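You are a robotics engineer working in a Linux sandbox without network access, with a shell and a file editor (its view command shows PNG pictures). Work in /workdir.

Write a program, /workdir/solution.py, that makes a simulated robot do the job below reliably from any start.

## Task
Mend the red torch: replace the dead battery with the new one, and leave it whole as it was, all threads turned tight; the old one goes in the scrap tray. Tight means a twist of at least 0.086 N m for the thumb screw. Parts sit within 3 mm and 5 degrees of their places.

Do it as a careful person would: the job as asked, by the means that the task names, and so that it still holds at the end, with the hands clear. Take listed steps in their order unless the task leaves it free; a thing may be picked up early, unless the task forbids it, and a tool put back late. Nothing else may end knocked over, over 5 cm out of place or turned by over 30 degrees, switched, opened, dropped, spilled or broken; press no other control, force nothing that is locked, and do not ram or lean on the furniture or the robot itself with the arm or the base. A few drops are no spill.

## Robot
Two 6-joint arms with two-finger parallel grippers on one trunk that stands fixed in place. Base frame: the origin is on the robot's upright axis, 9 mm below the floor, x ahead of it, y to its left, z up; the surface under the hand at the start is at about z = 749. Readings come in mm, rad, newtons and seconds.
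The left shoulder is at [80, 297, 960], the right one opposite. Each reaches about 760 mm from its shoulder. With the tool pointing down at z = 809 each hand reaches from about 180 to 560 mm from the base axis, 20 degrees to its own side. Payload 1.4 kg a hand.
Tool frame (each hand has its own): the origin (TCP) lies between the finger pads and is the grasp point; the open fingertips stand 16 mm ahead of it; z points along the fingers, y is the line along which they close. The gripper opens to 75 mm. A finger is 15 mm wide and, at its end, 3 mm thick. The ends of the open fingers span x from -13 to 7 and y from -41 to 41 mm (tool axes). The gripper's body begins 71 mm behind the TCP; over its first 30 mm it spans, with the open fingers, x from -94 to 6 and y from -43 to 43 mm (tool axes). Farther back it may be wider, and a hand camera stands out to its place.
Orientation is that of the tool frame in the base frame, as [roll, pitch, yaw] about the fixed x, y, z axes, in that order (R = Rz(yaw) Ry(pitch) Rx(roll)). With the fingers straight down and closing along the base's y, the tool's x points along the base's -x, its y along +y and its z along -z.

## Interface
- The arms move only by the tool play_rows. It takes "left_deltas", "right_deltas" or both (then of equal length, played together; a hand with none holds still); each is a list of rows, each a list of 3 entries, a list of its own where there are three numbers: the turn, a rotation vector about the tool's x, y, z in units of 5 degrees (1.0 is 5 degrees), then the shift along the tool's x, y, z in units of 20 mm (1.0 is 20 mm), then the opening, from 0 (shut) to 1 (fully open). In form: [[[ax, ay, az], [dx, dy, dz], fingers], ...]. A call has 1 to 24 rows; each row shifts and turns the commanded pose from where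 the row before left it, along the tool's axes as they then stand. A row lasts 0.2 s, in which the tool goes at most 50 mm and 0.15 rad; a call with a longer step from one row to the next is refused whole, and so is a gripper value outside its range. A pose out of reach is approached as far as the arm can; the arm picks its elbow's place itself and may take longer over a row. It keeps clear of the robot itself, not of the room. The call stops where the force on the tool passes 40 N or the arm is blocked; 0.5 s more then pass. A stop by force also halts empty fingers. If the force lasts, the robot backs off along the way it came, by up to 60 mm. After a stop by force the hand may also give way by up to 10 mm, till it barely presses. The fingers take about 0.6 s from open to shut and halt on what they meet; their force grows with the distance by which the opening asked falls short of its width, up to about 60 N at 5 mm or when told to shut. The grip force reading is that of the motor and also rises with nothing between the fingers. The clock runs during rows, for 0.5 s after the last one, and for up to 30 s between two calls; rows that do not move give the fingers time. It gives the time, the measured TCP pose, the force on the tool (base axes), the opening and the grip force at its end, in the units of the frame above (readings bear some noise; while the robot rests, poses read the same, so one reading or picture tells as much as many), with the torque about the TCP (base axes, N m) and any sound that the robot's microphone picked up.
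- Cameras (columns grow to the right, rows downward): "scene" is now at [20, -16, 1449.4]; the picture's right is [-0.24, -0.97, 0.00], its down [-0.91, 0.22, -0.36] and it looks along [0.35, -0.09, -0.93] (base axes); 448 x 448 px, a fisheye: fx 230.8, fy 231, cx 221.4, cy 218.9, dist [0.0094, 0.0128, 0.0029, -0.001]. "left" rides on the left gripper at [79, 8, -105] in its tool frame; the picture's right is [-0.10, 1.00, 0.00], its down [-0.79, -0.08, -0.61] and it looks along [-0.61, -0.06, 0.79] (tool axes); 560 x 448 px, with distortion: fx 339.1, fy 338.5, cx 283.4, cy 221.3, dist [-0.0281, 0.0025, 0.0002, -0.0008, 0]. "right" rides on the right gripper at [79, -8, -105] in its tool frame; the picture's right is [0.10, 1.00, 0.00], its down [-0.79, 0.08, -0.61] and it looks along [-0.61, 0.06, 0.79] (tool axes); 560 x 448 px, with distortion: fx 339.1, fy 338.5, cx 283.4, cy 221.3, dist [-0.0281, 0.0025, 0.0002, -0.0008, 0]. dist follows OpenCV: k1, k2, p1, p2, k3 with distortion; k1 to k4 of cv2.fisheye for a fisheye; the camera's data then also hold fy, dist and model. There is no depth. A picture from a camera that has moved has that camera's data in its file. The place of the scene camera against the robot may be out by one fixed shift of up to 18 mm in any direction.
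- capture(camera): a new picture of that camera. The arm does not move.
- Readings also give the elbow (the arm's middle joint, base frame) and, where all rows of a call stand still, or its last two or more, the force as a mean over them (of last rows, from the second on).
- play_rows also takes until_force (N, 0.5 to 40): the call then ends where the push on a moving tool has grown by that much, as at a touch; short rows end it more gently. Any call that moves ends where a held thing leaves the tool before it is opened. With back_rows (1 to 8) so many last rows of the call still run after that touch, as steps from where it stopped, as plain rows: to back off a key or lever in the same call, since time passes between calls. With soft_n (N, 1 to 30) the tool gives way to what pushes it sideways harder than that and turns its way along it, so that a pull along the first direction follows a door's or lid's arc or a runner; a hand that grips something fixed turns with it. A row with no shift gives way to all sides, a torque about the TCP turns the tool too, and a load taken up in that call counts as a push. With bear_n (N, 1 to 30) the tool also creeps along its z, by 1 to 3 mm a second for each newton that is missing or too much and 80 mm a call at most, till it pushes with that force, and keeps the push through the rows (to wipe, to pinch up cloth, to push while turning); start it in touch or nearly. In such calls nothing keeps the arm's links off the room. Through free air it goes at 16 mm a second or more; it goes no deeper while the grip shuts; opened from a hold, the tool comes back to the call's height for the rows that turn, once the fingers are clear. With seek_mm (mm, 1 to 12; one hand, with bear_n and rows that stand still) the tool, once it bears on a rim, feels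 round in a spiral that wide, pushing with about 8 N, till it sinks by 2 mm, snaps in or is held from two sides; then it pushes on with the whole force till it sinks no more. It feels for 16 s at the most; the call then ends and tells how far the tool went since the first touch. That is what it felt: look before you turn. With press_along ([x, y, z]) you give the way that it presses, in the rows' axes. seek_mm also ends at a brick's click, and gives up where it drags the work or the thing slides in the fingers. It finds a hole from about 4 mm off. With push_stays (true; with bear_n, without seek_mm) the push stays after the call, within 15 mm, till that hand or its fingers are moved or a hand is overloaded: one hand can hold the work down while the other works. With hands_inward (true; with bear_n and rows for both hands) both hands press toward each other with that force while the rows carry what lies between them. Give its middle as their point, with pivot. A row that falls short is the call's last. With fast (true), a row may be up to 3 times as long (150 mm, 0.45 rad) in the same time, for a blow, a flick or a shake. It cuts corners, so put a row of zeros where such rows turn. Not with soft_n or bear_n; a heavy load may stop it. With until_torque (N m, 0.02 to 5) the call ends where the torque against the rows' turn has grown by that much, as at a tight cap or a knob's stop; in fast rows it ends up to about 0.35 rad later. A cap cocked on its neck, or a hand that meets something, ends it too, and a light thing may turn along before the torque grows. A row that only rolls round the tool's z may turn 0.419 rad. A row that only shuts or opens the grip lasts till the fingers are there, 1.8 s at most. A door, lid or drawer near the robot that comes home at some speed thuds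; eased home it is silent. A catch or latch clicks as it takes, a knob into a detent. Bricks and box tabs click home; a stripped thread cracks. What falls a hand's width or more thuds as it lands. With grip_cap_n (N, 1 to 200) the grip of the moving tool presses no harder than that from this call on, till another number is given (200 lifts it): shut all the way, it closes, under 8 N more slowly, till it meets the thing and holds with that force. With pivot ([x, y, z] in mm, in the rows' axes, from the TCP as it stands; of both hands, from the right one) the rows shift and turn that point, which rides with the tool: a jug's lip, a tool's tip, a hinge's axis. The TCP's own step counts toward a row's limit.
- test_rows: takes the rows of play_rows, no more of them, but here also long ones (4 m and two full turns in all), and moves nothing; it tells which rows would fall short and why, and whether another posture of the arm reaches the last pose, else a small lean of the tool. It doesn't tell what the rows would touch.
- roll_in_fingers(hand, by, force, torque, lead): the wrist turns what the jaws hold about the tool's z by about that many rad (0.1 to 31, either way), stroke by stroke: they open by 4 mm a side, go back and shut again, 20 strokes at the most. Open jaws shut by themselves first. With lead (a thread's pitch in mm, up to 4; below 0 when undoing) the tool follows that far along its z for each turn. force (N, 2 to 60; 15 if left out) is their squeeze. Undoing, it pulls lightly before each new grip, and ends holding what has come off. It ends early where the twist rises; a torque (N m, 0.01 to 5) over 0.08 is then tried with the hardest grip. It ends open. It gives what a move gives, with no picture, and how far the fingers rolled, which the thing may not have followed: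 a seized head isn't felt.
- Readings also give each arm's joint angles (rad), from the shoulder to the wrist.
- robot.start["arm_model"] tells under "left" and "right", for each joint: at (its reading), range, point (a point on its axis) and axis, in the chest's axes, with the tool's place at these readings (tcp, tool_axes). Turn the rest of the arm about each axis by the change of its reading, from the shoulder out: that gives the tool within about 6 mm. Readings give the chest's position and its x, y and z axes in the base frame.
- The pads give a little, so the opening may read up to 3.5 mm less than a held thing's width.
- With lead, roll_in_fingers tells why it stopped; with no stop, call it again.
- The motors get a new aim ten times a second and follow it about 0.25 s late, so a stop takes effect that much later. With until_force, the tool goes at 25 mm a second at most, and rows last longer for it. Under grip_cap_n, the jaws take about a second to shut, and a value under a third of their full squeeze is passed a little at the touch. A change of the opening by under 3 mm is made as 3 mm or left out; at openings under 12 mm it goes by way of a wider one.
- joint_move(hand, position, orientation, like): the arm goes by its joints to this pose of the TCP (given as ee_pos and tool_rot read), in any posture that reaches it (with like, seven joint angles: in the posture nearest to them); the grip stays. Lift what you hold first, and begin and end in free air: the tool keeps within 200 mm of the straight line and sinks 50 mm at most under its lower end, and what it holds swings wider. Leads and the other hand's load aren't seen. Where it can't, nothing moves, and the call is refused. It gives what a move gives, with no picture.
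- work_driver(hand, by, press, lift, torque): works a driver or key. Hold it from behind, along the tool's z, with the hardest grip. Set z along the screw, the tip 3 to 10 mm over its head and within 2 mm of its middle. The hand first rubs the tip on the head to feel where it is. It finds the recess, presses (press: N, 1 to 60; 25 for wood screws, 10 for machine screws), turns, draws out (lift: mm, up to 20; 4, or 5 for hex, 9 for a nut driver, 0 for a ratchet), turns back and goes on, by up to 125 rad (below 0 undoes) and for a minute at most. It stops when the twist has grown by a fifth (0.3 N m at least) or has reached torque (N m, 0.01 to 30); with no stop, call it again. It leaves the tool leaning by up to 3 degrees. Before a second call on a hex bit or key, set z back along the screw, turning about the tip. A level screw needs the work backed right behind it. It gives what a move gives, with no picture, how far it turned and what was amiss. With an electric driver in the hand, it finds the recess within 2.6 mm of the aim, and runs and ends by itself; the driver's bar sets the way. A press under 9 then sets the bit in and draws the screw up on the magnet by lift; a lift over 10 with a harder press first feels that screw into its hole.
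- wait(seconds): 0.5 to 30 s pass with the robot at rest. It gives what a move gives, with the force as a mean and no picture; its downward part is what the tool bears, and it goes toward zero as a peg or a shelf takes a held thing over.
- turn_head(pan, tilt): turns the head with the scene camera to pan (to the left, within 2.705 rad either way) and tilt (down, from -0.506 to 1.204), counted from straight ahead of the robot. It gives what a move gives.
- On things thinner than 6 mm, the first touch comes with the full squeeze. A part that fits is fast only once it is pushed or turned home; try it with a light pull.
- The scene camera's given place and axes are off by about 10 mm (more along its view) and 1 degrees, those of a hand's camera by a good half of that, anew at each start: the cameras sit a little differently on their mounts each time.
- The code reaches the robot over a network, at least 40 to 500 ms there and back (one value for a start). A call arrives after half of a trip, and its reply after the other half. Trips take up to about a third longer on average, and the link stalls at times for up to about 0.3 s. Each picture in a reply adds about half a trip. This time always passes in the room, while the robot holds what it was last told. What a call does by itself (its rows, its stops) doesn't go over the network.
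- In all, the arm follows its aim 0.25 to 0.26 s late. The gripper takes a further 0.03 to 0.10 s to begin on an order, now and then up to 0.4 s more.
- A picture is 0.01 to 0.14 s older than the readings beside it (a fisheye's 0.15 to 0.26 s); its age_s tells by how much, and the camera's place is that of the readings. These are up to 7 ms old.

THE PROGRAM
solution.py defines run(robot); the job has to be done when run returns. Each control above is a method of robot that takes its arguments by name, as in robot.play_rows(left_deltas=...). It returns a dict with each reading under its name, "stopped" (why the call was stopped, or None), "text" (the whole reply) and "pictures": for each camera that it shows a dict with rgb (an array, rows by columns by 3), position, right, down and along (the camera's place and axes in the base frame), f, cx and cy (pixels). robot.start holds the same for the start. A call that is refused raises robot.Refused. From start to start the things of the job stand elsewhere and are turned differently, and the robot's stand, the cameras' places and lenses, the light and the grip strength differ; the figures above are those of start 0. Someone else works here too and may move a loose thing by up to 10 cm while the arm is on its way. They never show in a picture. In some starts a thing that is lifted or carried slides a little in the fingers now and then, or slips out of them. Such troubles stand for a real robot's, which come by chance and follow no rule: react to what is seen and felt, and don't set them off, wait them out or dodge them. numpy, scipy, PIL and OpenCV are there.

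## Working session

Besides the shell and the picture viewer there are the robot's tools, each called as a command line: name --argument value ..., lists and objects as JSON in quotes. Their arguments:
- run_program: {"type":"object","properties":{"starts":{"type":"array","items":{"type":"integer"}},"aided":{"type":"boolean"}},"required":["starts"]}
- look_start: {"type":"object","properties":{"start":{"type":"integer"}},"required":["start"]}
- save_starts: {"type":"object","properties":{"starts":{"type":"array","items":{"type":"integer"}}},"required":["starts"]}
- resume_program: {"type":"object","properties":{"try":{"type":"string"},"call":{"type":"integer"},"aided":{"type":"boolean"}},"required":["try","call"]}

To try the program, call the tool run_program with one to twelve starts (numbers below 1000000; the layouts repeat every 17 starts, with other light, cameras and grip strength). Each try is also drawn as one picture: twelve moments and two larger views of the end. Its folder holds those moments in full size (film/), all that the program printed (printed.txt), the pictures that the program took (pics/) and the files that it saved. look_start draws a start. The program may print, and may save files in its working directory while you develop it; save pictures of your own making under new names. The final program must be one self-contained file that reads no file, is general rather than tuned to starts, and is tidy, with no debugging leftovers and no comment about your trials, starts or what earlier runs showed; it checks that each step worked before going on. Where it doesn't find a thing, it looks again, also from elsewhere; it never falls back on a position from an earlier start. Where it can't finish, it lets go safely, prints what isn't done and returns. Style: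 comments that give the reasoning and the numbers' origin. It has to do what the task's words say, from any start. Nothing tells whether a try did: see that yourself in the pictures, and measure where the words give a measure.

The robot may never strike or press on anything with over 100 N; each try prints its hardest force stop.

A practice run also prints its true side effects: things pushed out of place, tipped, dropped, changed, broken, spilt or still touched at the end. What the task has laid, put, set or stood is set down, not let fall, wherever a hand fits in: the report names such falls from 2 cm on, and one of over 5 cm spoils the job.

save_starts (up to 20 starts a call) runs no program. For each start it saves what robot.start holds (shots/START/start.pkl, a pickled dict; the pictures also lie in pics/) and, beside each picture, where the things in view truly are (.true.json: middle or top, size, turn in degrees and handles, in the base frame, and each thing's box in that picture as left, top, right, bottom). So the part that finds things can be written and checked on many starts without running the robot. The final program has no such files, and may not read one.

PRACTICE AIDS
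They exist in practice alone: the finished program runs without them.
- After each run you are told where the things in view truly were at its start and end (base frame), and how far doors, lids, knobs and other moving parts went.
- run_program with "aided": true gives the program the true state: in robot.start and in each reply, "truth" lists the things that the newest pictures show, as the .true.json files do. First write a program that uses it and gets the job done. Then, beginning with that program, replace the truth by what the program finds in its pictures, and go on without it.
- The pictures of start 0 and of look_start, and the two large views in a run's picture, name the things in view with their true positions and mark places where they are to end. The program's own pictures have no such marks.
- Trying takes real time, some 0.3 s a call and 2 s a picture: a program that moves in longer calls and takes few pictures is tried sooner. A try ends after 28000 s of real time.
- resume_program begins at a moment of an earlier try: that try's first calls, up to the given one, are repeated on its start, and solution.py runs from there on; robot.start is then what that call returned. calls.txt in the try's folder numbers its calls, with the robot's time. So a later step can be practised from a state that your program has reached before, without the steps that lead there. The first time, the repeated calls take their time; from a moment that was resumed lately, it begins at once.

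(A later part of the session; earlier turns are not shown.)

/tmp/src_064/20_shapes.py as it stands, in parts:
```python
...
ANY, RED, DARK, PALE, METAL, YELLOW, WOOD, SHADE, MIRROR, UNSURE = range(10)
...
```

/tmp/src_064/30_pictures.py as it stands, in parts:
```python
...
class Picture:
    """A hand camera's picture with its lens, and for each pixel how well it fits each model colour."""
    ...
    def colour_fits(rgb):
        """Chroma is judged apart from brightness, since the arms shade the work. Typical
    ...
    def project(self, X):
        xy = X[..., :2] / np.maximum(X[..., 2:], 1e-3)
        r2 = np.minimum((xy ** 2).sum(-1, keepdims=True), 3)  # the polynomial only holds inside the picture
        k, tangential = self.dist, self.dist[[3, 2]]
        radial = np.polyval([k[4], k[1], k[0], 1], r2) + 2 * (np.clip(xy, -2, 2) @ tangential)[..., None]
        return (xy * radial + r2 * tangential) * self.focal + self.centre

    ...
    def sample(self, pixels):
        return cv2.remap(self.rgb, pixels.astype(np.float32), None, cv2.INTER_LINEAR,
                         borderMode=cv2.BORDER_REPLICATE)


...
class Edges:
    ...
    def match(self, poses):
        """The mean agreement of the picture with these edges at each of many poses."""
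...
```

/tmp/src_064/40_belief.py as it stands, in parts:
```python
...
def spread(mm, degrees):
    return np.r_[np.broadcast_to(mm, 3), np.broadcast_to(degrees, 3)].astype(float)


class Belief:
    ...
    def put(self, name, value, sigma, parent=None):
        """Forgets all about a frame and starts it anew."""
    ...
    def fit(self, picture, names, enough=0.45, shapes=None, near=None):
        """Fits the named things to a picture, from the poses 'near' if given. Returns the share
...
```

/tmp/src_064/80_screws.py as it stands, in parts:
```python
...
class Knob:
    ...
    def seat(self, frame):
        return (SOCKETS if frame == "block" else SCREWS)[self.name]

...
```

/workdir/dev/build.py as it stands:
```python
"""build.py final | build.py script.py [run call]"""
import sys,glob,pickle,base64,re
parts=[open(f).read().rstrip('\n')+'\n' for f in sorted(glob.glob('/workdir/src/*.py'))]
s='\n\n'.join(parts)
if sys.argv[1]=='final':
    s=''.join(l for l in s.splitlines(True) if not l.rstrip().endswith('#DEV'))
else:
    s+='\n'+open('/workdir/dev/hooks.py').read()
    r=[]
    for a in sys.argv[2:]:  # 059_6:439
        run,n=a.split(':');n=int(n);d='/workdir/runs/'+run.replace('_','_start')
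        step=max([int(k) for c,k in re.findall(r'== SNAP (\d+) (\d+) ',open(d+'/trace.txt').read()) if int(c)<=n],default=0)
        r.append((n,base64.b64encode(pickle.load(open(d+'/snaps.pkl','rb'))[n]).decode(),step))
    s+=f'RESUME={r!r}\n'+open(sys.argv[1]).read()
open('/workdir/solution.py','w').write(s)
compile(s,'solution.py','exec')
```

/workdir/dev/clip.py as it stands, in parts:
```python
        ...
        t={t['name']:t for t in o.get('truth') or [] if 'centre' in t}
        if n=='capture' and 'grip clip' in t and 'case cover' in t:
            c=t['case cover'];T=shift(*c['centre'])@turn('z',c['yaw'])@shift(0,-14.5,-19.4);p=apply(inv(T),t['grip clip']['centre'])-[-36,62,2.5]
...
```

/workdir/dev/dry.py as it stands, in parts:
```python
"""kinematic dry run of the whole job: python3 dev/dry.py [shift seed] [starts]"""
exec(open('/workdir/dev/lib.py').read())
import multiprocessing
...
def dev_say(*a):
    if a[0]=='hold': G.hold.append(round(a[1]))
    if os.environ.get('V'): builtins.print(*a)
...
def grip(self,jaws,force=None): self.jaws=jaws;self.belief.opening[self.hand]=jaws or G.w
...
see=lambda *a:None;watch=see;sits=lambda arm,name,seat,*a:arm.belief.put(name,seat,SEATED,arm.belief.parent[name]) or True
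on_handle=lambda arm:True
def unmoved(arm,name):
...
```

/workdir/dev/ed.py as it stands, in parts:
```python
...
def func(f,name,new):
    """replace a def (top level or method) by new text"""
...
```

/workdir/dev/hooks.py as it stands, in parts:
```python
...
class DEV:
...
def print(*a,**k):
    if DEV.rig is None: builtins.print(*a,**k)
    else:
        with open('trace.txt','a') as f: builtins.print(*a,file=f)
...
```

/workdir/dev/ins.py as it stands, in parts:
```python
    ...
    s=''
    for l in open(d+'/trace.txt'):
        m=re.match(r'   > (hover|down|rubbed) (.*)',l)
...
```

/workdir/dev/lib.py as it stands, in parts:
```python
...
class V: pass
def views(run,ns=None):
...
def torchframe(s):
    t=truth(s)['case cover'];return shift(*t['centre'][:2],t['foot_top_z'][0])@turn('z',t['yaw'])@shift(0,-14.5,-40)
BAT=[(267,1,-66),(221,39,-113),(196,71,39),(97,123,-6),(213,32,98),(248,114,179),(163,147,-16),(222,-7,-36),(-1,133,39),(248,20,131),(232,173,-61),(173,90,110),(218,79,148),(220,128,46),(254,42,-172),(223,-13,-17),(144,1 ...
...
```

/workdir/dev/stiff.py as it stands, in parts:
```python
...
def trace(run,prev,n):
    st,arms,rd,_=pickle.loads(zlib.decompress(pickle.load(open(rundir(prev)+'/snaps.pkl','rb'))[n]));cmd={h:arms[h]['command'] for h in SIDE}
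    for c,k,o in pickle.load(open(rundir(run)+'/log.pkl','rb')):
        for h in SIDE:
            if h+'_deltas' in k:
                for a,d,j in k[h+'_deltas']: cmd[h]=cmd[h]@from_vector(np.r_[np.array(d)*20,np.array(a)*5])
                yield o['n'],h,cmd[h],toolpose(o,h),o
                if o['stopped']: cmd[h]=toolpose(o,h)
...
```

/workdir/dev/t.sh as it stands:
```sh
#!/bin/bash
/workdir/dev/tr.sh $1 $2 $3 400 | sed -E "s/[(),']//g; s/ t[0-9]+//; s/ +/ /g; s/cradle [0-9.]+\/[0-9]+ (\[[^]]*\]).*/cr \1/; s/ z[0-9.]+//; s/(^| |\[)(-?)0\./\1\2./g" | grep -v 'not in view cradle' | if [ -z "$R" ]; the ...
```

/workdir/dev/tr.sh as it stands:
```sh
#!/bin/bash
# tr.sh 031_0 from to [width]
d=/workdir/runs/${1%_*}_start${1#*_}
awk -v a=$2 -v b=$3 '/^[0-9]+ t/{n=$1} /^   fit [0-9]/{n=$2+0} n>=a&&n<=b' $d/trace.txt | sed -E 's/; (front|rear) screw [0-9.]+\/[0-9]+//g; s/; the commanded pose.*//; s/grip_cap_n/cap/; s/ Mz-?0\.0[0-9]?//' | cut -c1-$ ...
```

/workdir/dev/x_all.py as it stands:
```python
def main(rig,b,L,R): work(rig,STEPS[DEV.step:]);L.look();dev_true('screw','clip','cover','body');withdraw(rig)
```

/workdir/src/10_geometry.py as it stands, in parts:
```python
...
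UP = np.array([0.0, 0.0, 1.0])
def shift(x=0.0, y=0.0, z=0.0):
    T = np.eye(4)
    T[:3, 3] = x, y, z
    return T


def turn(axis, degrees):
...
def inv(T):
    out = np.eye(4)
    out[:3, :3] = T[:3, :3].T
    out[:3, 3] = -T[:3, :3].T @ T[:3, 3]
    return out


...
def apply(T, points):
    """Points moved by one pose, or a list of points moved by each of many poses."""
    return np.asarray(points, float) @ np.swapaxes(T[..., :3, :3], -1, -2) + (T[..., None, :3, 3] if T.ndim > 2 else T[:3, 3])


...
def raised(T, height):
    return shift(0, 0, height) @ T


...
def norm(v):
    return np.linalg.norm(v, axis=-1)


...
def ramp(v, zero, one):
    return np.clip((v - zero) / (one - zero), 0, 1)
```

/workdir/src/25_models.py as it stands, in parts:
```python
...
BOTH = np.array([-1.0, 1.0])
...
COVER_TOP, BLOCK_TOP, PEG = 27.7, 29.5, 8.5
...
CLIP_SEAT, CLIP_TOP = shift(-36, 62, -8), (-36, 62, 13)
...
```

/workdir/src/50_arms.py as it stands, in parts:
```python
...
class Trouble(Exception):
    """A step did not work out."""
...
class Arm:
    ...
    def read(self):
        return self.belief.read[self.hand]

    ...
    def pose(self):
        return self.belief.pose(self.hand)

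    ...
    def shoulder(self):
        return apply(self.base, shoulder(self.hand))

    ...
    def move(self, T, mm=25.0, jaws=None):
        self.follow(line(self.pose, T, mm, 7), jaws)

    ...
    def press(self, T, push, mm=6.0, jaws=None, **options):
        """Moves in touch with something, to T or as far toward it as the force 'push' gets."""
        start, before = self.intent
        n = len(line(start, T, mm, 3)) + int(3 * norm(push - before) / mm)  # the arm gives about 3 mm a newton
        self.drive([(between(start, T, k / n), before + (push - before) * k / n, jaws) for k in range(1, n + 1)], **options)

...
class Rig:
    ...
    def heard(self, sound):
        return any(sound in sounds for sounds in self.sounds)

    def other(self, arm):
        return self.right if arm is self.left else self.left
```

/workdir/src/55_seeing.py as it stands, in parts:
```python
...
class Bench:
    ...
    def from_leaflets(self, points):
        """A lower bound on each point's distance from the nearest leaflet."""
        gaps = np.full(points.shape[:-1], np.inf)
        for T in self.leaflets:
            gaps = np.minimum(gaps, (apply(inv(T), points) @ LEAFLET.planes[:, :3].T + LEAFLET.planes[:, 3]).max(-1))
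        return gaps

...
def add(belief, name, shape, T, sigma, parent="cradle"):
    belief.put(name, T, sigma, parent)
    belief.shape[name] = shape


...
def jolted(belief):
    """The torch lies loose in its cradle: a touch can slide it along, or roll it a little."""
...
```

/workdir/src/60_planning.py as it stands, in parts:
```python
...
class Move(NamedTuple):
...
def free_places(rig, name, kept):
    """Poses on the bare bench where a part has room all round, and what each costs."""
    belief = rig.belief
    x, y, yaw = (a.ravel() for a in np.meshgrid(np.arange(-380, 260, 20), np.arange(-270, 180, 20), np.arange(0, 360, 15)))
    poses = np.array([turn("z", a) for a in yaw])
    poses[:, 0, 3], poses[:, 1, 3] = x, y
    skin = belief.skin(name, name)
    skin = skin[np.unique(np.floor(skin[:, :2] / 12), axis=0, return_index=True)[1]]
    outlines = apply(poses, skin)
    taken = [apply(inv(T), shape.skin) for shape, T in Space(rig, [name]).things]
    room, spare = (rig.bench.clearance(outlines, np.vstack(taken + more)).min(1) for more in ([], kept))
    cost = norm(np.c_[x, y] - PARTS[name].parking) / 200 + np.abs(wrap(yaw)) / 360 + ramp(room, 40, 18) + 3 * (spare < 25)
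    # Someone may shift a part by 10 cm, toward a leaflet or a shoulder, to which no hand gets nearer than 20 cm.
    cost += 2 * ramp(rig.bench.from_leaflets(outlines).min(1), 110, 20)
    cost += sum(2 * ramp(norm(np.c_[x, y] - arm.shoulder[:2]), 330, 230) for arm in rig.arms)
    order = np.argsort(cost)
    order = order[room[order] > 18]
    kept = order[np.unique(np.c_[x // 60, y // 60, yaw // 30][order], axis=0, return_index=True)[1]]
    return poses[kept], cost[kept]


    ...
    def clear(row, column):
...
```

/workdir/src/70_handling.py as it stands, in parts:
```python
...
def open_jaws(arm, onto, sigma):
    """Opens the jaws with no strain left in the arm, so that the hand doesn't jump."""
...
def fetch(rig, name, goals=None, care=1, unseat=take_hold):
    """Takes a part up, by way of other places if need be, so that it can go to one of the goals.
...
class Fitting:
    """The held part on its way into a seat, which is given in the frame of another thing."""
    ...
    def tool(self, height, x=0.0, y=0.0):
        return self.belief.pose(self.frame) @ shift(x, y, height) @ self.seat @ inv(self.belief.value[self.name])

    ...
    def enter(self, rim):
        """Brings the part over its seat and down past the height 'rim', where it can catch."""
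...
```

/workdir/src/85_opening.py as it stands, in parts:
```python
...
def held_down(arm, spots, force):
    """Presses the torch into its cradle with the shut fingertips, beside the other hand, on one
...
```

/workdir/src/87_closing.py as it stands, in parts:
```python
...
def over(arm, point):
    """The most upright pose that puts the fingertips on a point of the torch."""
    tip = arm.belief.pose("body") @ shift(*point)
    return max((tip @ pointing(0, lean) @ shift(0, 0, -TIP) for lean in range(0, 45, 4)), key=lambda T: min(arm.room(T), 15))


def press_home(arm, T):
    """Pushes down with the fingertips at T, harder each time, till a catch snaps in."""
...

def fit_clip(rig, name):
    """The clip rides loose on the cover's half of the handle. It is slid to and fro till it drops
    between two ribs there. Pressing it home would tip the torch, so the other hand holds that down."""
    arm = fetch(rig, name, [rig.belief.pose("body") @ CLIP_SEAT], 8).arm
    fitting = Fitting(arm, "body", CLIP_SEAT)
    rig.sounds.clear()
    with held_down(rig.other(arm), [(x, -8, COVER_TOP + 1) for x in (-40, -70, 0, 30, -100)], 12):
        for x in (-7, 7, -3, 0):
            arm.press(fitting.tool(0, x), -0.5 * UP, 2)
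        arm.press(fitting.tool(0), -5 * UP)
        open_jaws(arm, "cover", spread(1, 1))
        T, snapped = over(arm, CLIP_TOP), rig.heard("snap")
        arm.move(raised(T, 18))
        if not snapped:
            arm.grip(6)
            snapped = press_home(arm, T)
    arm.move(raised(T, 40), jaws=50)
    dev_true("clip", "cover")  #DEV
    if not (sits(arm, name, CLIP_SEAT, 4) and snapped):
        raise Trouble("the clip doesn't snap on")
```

View /tmp/c.png

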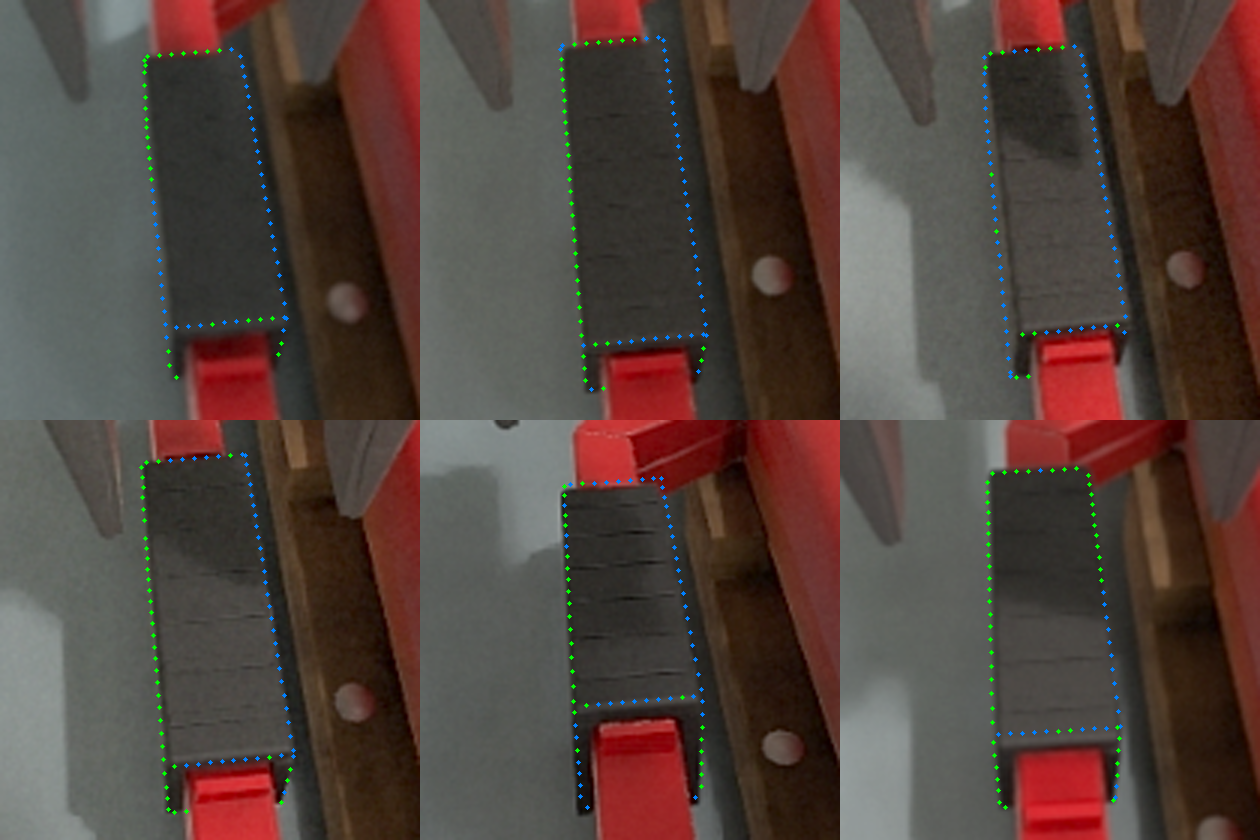

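```bash
cd /workdir && cat > /tmp/e.py <<'E'
from dev.ed import *
func('87','on_handle','''
def clip_offset(arm):
    """How far along the cover's handle the clip lies from its seat. Its sides are lost in the
    shadows there, so this goes by the stretch of red that it hides."""
    go(arm, raised(over(arm, CLIP_TOP), 40), 50)
    picture, along, offsets = see(arm), np.arange(-52, 53), np.arange(-28, 29)
    X = apply(arm.belief.pose("cover", picture.camera) @ shift(*CLIP_TOP), [(x - 1.5, 0, 2) for x in along])
    red = Picture.colour_fits(picture.sample(picture.project(X[None])))[RED] > 0.3
    agreement = (red == (np.abs(along - offsets[:, None]) > 27.5)).mean(1)
    dev_say("clip", agreement.max(), offsets[agreement.argmax()])  #DEV
    if agreement.max() < 0.75:
        arm.rig.lost.add("clip")
        raise Trouble("the clip has come off the handle")
    return offsets[agreement == agreement.max()].mean()
''')
func('87','fit_clip','''
def fit_clip(rig, name):
    """The clip rides loose on the cover's half of the handle. It is slid against each of two ribs
    there, to drop between them. Pressing it home would tip the torch, so the other hand holds that down."""
    belief = rig.belief
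    fallen = belief.parent[name] == "cradle"
    offset = 0 if fallen else clip_offset(rig.left)
    if not fallen:
        belief.put(name, shift(offset, 0, 2.5) @ CLIP_SEAT, spread(1, 1), "cover")
    arm = fetch(rig, name, [belief.pose("body") @ CLIP_SEAT], 8).arm
    fitting = Fitting(arm, "body", CLIP_SEAT)
    if fallen:
        fitting.enter(17)
    rig.sounds.clear()
    with held_down(rig.other(arm), [(x, -8, COVER_TOP + 1) for x in (-40, -70, 0, 30, -100)], 12):
        for x, force in itertools.product(np.copysign(8, offset) * BOTH, (0.5, 4, 0.5)):
            arm.press(fitting.tool(2, x), -force * UP, 3)
        arm.press(fitting.tool(2), -5 * UP)
        open_jaws(arm, "cover", spread(1, 1))
        T, snapped = over(arm, CLIP_TOP), rig.heard("snap")
        arm.move(raised(T, 18))
        if not snapped:
            arm.grip(6)
            snapped = press_home(arm, T)
    belief.put(name, CLIP_SEAT, spread(0.5, 0.5), "cover")
    jolted(belief)
    if not (snapped and abs(clip_offset(arm)) < 6):
        raise Trouble("the clip doesn't snap on")
''')
sub('/workdir/dev/dry.py','on_handle=lambda arm:True','clip_offset=lambda arm:go(arm, raised(over(arm, CLIP_TOP), 40), 50) or 0')
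E
PYTHONPATH=. python3 /tmp/e.py; sed -n '/def sample/,/^$/p;/def colour_fits/,/^$/p' src/30*; cat > /tmp/cl.py <<'E'
exec(open('/workdir/dev/lib.py').read())
import re,multiprocessing
DEV.verbose=False
def one(d):
    global go,over,see,dev_say
    run=d.split('/')[-1].replace('start','');ns=[];arm=0;out=[];last=None
    for l in open(d+'/trace.txt'):
        if 'plan clip' in l: arm=1
        m=re.match(r'\s+fit (\d+)l',l)
        if m: last=int(m[1])
        if m and arm: ns.append(int(m[1]));arm=0
        if 'off seat clip' in l: ns.append(last)
    for v in views(run,ns[:4]):
        b=v.b;b.fit(v.pic,['cradle','block','body','cover','clip'])
        t={t['name']:t for t in v.truth if 'centre' in t};c=t['case cover'];T=shift(*c['centre'])@turn('z',c['yaw'])@shift(0,-14.5,-19.4);p=apply(inv(T),t['grip clip']['centre'])-[-36,62,2.5]
        go=lambda *a:0;over=lambda *a:np.eye(4);see=lambda a:v.pic;A=V();A.belief=b;A.rig=V();A.rig.lost=set();R=[];dev_say=lambda *a:R.append(a[1])
        try: x=clip_offset(A)
        except Trouble: x=99
        out.append(f"{p[0]:.0f}>{x:.0f} ({R[0]:.2f})")
    return out and run+' '+' '.join(out)
with multiprocessing.Pool(2) as p: print('\n'.join(filter(None,p.map(one,sorted(glob.glob('/workdir/runs/06[34]_*')+glob.glob('/workdir/runs/05[4-9]_*'))))))
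E
OMP_NUM_THREADS=1 python3 /tmp/cl.py
```

```text
    def colour_fits(rgb):
        """Chroma is judged apart from brightness, since the arms shade the work. Typical
        (redness, yellowness): red case (0.55, 0), wood (0.14, 0.14), battery (0.07, 0.35)."""
        r, g, b = np.moveaxis(rgb, -1, 0)
        total = r + g + b + 30
        redness, yellowness = (r - g) / total, (g - b) / total
        neutral = ramp(redness, 0.3, 0.12) * ramp(yellowness, 0.15, 0.07)
        fits = np.ones((UNSURE + 1,) + r.shape, np.float32)
        fits[RED] = ramp(redness - np.maximum(yellowness, 0), 0.1, 0.28)
        fits[DARK] = neutral * ramp(total, 480, 300)
        fits[PALE] = ramp(redness, 0.25, 0.1) * ramp(yellowness, 0.25, 0.12) * ramp(total, 170, 320)
        fits[METAL] = ramp(redness, 0.4, 0.15) * ramp(yellowness, 0.14, 0.07)
        fits[YELLOW] = ramp(yellowness - 0.5 * np.abs(redness), 0.11, 0.19)
        fits[WOOD] = (ramp(yellowness, 0.04, 0.09) * ramp(redness, 0.03, 0.08)
                      * (1 - fits[RED]) * (1 - fits[YELLOW]))
        return fits

    def sample(self, pixels):
        return cv2.remap(self.rgb, pixels.astype(np.float32), None, cv2.INTER_LINEAR,
                         borderMode=cv2.BORDER_REPLICATE)

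054_1 3>4 (0.98)
063_0 3>4 (0.97) 1>0 (0.95)
063_1 -0>0 (0.97) -0>0 (0.96)
063_10 1>0 (0.96) 1>-0 (0.95)
063_11 1>0 (0.97) -0>0 (0.96)
063_13 3>4 (0.98) 0>0 (0.96)
063_14 0>1 (0.96) 0>1 (0.96)
064_110 0>1 (0.96) 0>1 (0.96)
064_114 6>6 (0.99) -0>0 (0.96)
064_117 8>9 (1.00) 25>28 (0.99) 25>26 (1.00) 22>24 (0.98)
064_118 0>1 (0.96) -1>1 (0.96) -0>1 (0.96)
```

```bash
cd /workdir && python3 dev/build.py dev/x_all.py 064_117:471 064_104:333 059_2:234 && cp -r src /tmp/src_065 && (export OMP_NUM_THREADS=1; nohup sh -c 'for v in cover lamp keeper "new battery" "dead battery" tray; do echo == $v; VICTIM="$v" python3 dev/dry.py 1; done' > /tmp/dry1.txt 2>&1 &) ; sleep 1
```

```text
(no output)
```

resume_program --try "runs/064_start117" --call 471 --aided true

```text
start 117: the program ran to its end; ended at 1107 s after 302 calls; force stops 0; side effects: none; picture: runs/067_start117/film.png
truly, at the start (base frame, mm): new battery middle [661.0, -97.0, 760.0], turned -56.0 degrees; case cover middle [505.0, 65.0, 805.0], turned -39.0 degrees; grip clip middle [507.0, 124.0, 789.0], turned -39.0 degrees; thumb screw middle [417.0, 118.0, 804.0], turned -39.0 degrees; thumb screw middle [528.0, 28.0, 804.0], turned -39.0 degrees; scrap tray top [570.0, -167.0, 749.0], turned -39.0 degrees; brown mailer right lid wing middle [182.0, 418.0, 747.0], turned to 0.0 degrees (shut 90.0, open 0.0); brown mailer tuck flap middle [157.0, 538.0, 747.0], turned to -0.0 degrees (shut 90.0, open 0.0); leaflet middle [265.0, 696.0, 878.0], turned -39.0 degrees; brown mailer left lid wing middle [34.0, 538.0, 747.0], turned to 0.0 degrees (shut 90.0, open 0.0); brown mailer right inner wall middle [147.0, 235.0, 747.0], turned to -0.0 degrees (shut 90.0, open 0.0);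 torch body middle [505.0, 65.0, 782.0], turned -39.0 degrees; scrap tray middle [570.0, -167.0, 758.0], turned -39.0 degrees; brown mailer left outer wall middle [-85.0, 423.0, 747.0], turned to -0.0 degrees (shut 90.0, open 0.0); brown mailer front wall middle [-48.0, 286.0, 747.0], turned to 0.0 degrees (shut 90.0, open 0.0)
truly, at the end (base frame, mm): case cover middle [505.0, 65.0, 805.0], turned -39.0 degrees; grip clip middle [507.0, 124.0, 789.0], turned -39.0 degrees; thumb screw middle [527.0, 28.0, 804.0], turned -89.0 degrees; dead battery middle [570.0, -170.0, 765.0], turned -39.0 degrees; scrap tray top [570.0, -167.0, 749.0], turned -39.0 degrees; brown mailer right lid wing middle [182.0, 418.0, 747.0], turned to 0.0 degrees (shut 90.0, open 0.0); brown mailer tuck flap middle [157.0, 538.0, 747.0], turned to -0.0 degrees (shut 90.0, open 0.0); leaflet middle [265.0, 696.0, 878.0], turned -39.0 degrees; brown mailer left lid wing middle [34.0, 538.0, 747.0], turned to 0.0 degrees (shut 90.0, open 0.0); scrap tray middle [570.0, -167.0, 758.0], turned -39.0 degrees; brown mailer front wall middle [-48.0, 286.0, 747.0], turned to 0.0 degrees (shut 90.0, open 0.0)
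truly, parts that move: brown mailer right lid wing turns from 90 (shut) to 0 (open) degrees: 0 at the start, 0 to 0 on the way, 0 at the end; brown mailer tuck flap turns from 90 (shut) to 0 (open) degrees: -0 at the start, -0 to -0 on the way, -0 at the end; brown mailer left lid wing turns from 90 (shut) to 0 (open) degrees: 0 at the start, 0 to 0 on the way, 0 at the end; brown mailer right inner wall turns from 90 (shut) to 0 (open) degrees: -0 at the start, -0 to -0 on the way, -0 at the end; brown mailer left outer wall turns from 90 (shut) to 0 (open) degrees: -0 at the start, -0 to -0 on the way, -0 at the end; brown mailer front wall turns from 90 (shut) to 0 (open) degrees: 0 at the start, 0 to 0 on the way, 0 at the end; brown mailer right back ear turns from 90 (shut) to 0 (open) degrees: 0 at the start, 0 to 0 on the way, 0 at the end
```

```bash
cd /workdir && dev/t.sh 067_117 471 510 150 | grep -v ' fit '; cat runs/067_start117/printed.txt; cat /tmp/dry1.txt
```

```text
472 L3 tip[-25.3 61.6 90.4] push[.2 .1 .6] o49.6 g0 
 > clip 1.0 9
 > plan clip left 0 8 0 0 0 9 -22 62 0
474 L4 tip[-12.9 61.1 88.2] push[-.2 .0 .4] o29.6 g0 
476 L2 tip[-14.7 61.0 55.4] push[.2 .0 1.5] o29.6 g0 
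478 L1 tip[-12.8 63.3 62.1] push[.3 -.1 -.3] o29.6 g0 
479 L2 tip[-12.5 61.8 46.4] push[.2 .2 -.6] o29.6 g0 
480 L1 tip[-12.7 62.9 43.9] push[.0 -.2 .2] o29.6 g0 
481 L2 cap=30 tip[-12.0 61.8 44.1] push[-.1 -.2 .1] o17.5 g31 
 > hold 15 -28.3 -21.6 77.1 12.4 153.1 84.9
482 R16 tip[-36.4 -68.0 144.7] push[.1 .9 -.4] o0.0 g36 
484 R4 tip[-26.6 -8.6 81.5] push[-.1 -.4 .3] o0.0 g36 
486 R1 tip[-26.2 -8.7 75.5] push[.0 .1 .2] o0.0 g37 
487 R8 tip[-28.1 -14.5 62.0] push[-.3 3.5 -13.0] o0.0 g36 
488 L6 tip[-20.7 64.0 45.1] push[-.8 -.2 -.6] o17.5 g31 
489 L4 tip[-20.8 62.3 44.0] push[-.9 -.1 -3.7] o17.5 g30 
490 L4 tip[-20.8 63.0 45.7] push[-.8 -.2 -.8] o17.5 g31 
491 L6 tip[-19.4 61.2 43.6] push[.9 .0 -1.0] o17.5 g31 
492 L4 tip[-19.2 61.0 42.7] push[.8 .1 -4.2] o17.5 g31 
493 L4 tip[-19.1 61.3 43.8] push[1.3 .0 -1.2] o17.5 g31 
494 L4 tip[-20.2 62.8 43.7] push[-.5 -.3 -4.9] o17.5 g31 
495 L2 tip[-19.3 61.5 44.7] push[-.0 -.0 -.3] o17.5 g31 
496 L2 tip[-19.6 62.7 44.4] push[-.3 -.2 -.0] o31.5 g0 
497 L2 tip[-21.9 61.5 72.6] push[-.2 .1 -.5] o31.5 g0 
498 L2 tip[-20.8 61.5 75.5] push[.1 .1 -1.2] o6.9 g0 
500 L1 tip[-22.2 61.3 65.2] push[.2 -.1 -.3] o6.9 g0 
501 L7 tip[-25.8 60.1 52.7] push[.2 .4 -6.2] o6.9 g0 
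502 L4 tip[-26.0 59.8 51.3] push[.4 .3 -9.9] o6.9 g0 
503 L4 tip[-26.0 58.2 49.2] push[.0 .1 -13.2] o6.9 g0 
504 L4 tip[-26.5 59.5 48.4] push[-.2 .1 -16.9] o6.8 g0 {heard: snap}
505 L5 tip[-23.4 61.3 62.7] push[.2 -.1 -.1] o6.9 g0 
506 R4 tip[-25.3 -6.9 81.7] push[.3 -.7 -.3] o0.0 g36 
507 R4 tip[-35.8 -65.0 146.7] push[.3 -1.5 .7] o0.0 g37 
508 R16 tip[156.3 -480.6 224.3] push[-.3 .1 .3] o75.0 g0 
509 L1 tip[-23.3 61.4 81.8] push[-.4 -.1 .3] o6.9 g0 
510 L3 tip[-22.7 62.8 93.6] push[-.1 .0 -.2] o49.6 g0 
== cover
16 cover to -80 -180 leaf7@8l/reach_fo
== lamp
170 lamp to -187 169 leaf6@10l/reach_fo
3 lamp to -159 189 leaf6@10l/reach_fo
6 lamp to -179 178 leaf8@10l/reach_fo
176 lamp to -22 171 leaf5@10l/reach_fo
184 lamp to -194 185 leaf4@10l/travel
16 lamp to -10 166 leaf7@8l/reach_fo
== keeper
170 keeper to -322 253 leaf7@9l/reach_fo
8 keeper to -114 -147  !!! 9 no hand can take the keeper from where it is to where it has to go
16 keeper to 90 166 leaf7@8l/reach_fo
== new battery
8 new battery to 63 151 leaf8@8l/reach_fo
15 new battery to 220 84  !!! 8 no hand can take the new battery from where it is to where it has to go
16 new battery to 234 178  !!! 8 no hand can take the new battery from where it is to where it has to go
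== dead battery
16  leaf7@8l/reach_fo
== tray
5 tray to 261 -62  !!! 7 the place for the dead battery is out of reach
176 tray to 242 -79  !!! 7 the place for the dead battery is out of reach
180 tray to 246 -164  !!! 7 the place for the dead battery is out of reach
12 tray to 235 -36  !!! 7 the place for the dead battery is out of reach
16 tray to 208 -67 leaf7@8l/reach_fo
```

```bash
cd /workdir && cat > /tmp/e.py <<'E'
from dev.ed import *
sub('60','''    # Someone may shift a part by 10 cm, toward a leaflet or a shoulder, to which no hand gets nearer than 20 cm.
    cost += 2 * ramp(rig.bench.from_leaflets(outlines).min(1), 110, 20)
    cost += sum(2 * ramp(norm(np.c_[x, y] - arm.shoulder[:2]), 330, 230) for arm in rig.arms)
''','''    # Someone may shift a part by 10 cm: toward a leaflet, or to within 20 cm of the trunk, where no hand gets.
    from_trunk = [norm(np.c_[x, y] - arm.shoulder[:2]) for arm in rig.arms] + [(belief.value["cradle"] @ poses)[:, 0, 3]]
    cost += 2 * ramp(rig.bench.from_leaflets(outlines).min(1), 110, 20) + 2 * ramp(np.min(from_trunk, axis=0), 330, 230)
''')
E
PYTHONPATH=. python3 /tmp/e.py; OMP_NUM_THREADS=1 python3 dev/dry.py 0 5 8 9 180 176 184 2 220;  python3 dev/build.py dev/x_all.py 064_104:333 059_2:234
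```

```text
5 cL4,-15 lL-30,17 kL-18,3 nL22,-17 h[4, 15] body1@7r/held_dow room-21@7r/travel
8 cL8,-15 lL-12,15 kL-8,-9 h[1]  !!! 7 there is no room to hold the torch down
9 cL-34,13 lL-6,13 kL-6,-9 dL4,-13 nR4,-13 h[5, 15] leaf11@14l/grip body2@7r/held_dow room-29@7r/held_dow
180 cL0,-13 lL16,9 kL-12,11 nL22,-1 h[9, 15] room-12@12r/held_dow
176 cL-2,-15 lL-10,15 kL0,15 h[15, 15] 
184 cL-30,17 lL-6,-9 kL10,-19 dL4,-13 nR4,-13 h[6, 15] leaf6@11l/travel body2@7r/held_dow room-20@7r/held_dow
2 cL-18,-7 lL-30,17 kL-10,-9 dL-2,-17 nR-2,-17 h[15, 15] 
220 cL-2,-15 lL-28,3 kL-34,9 dL-20,-7 nR-20,-5 h[15, 15] 
```

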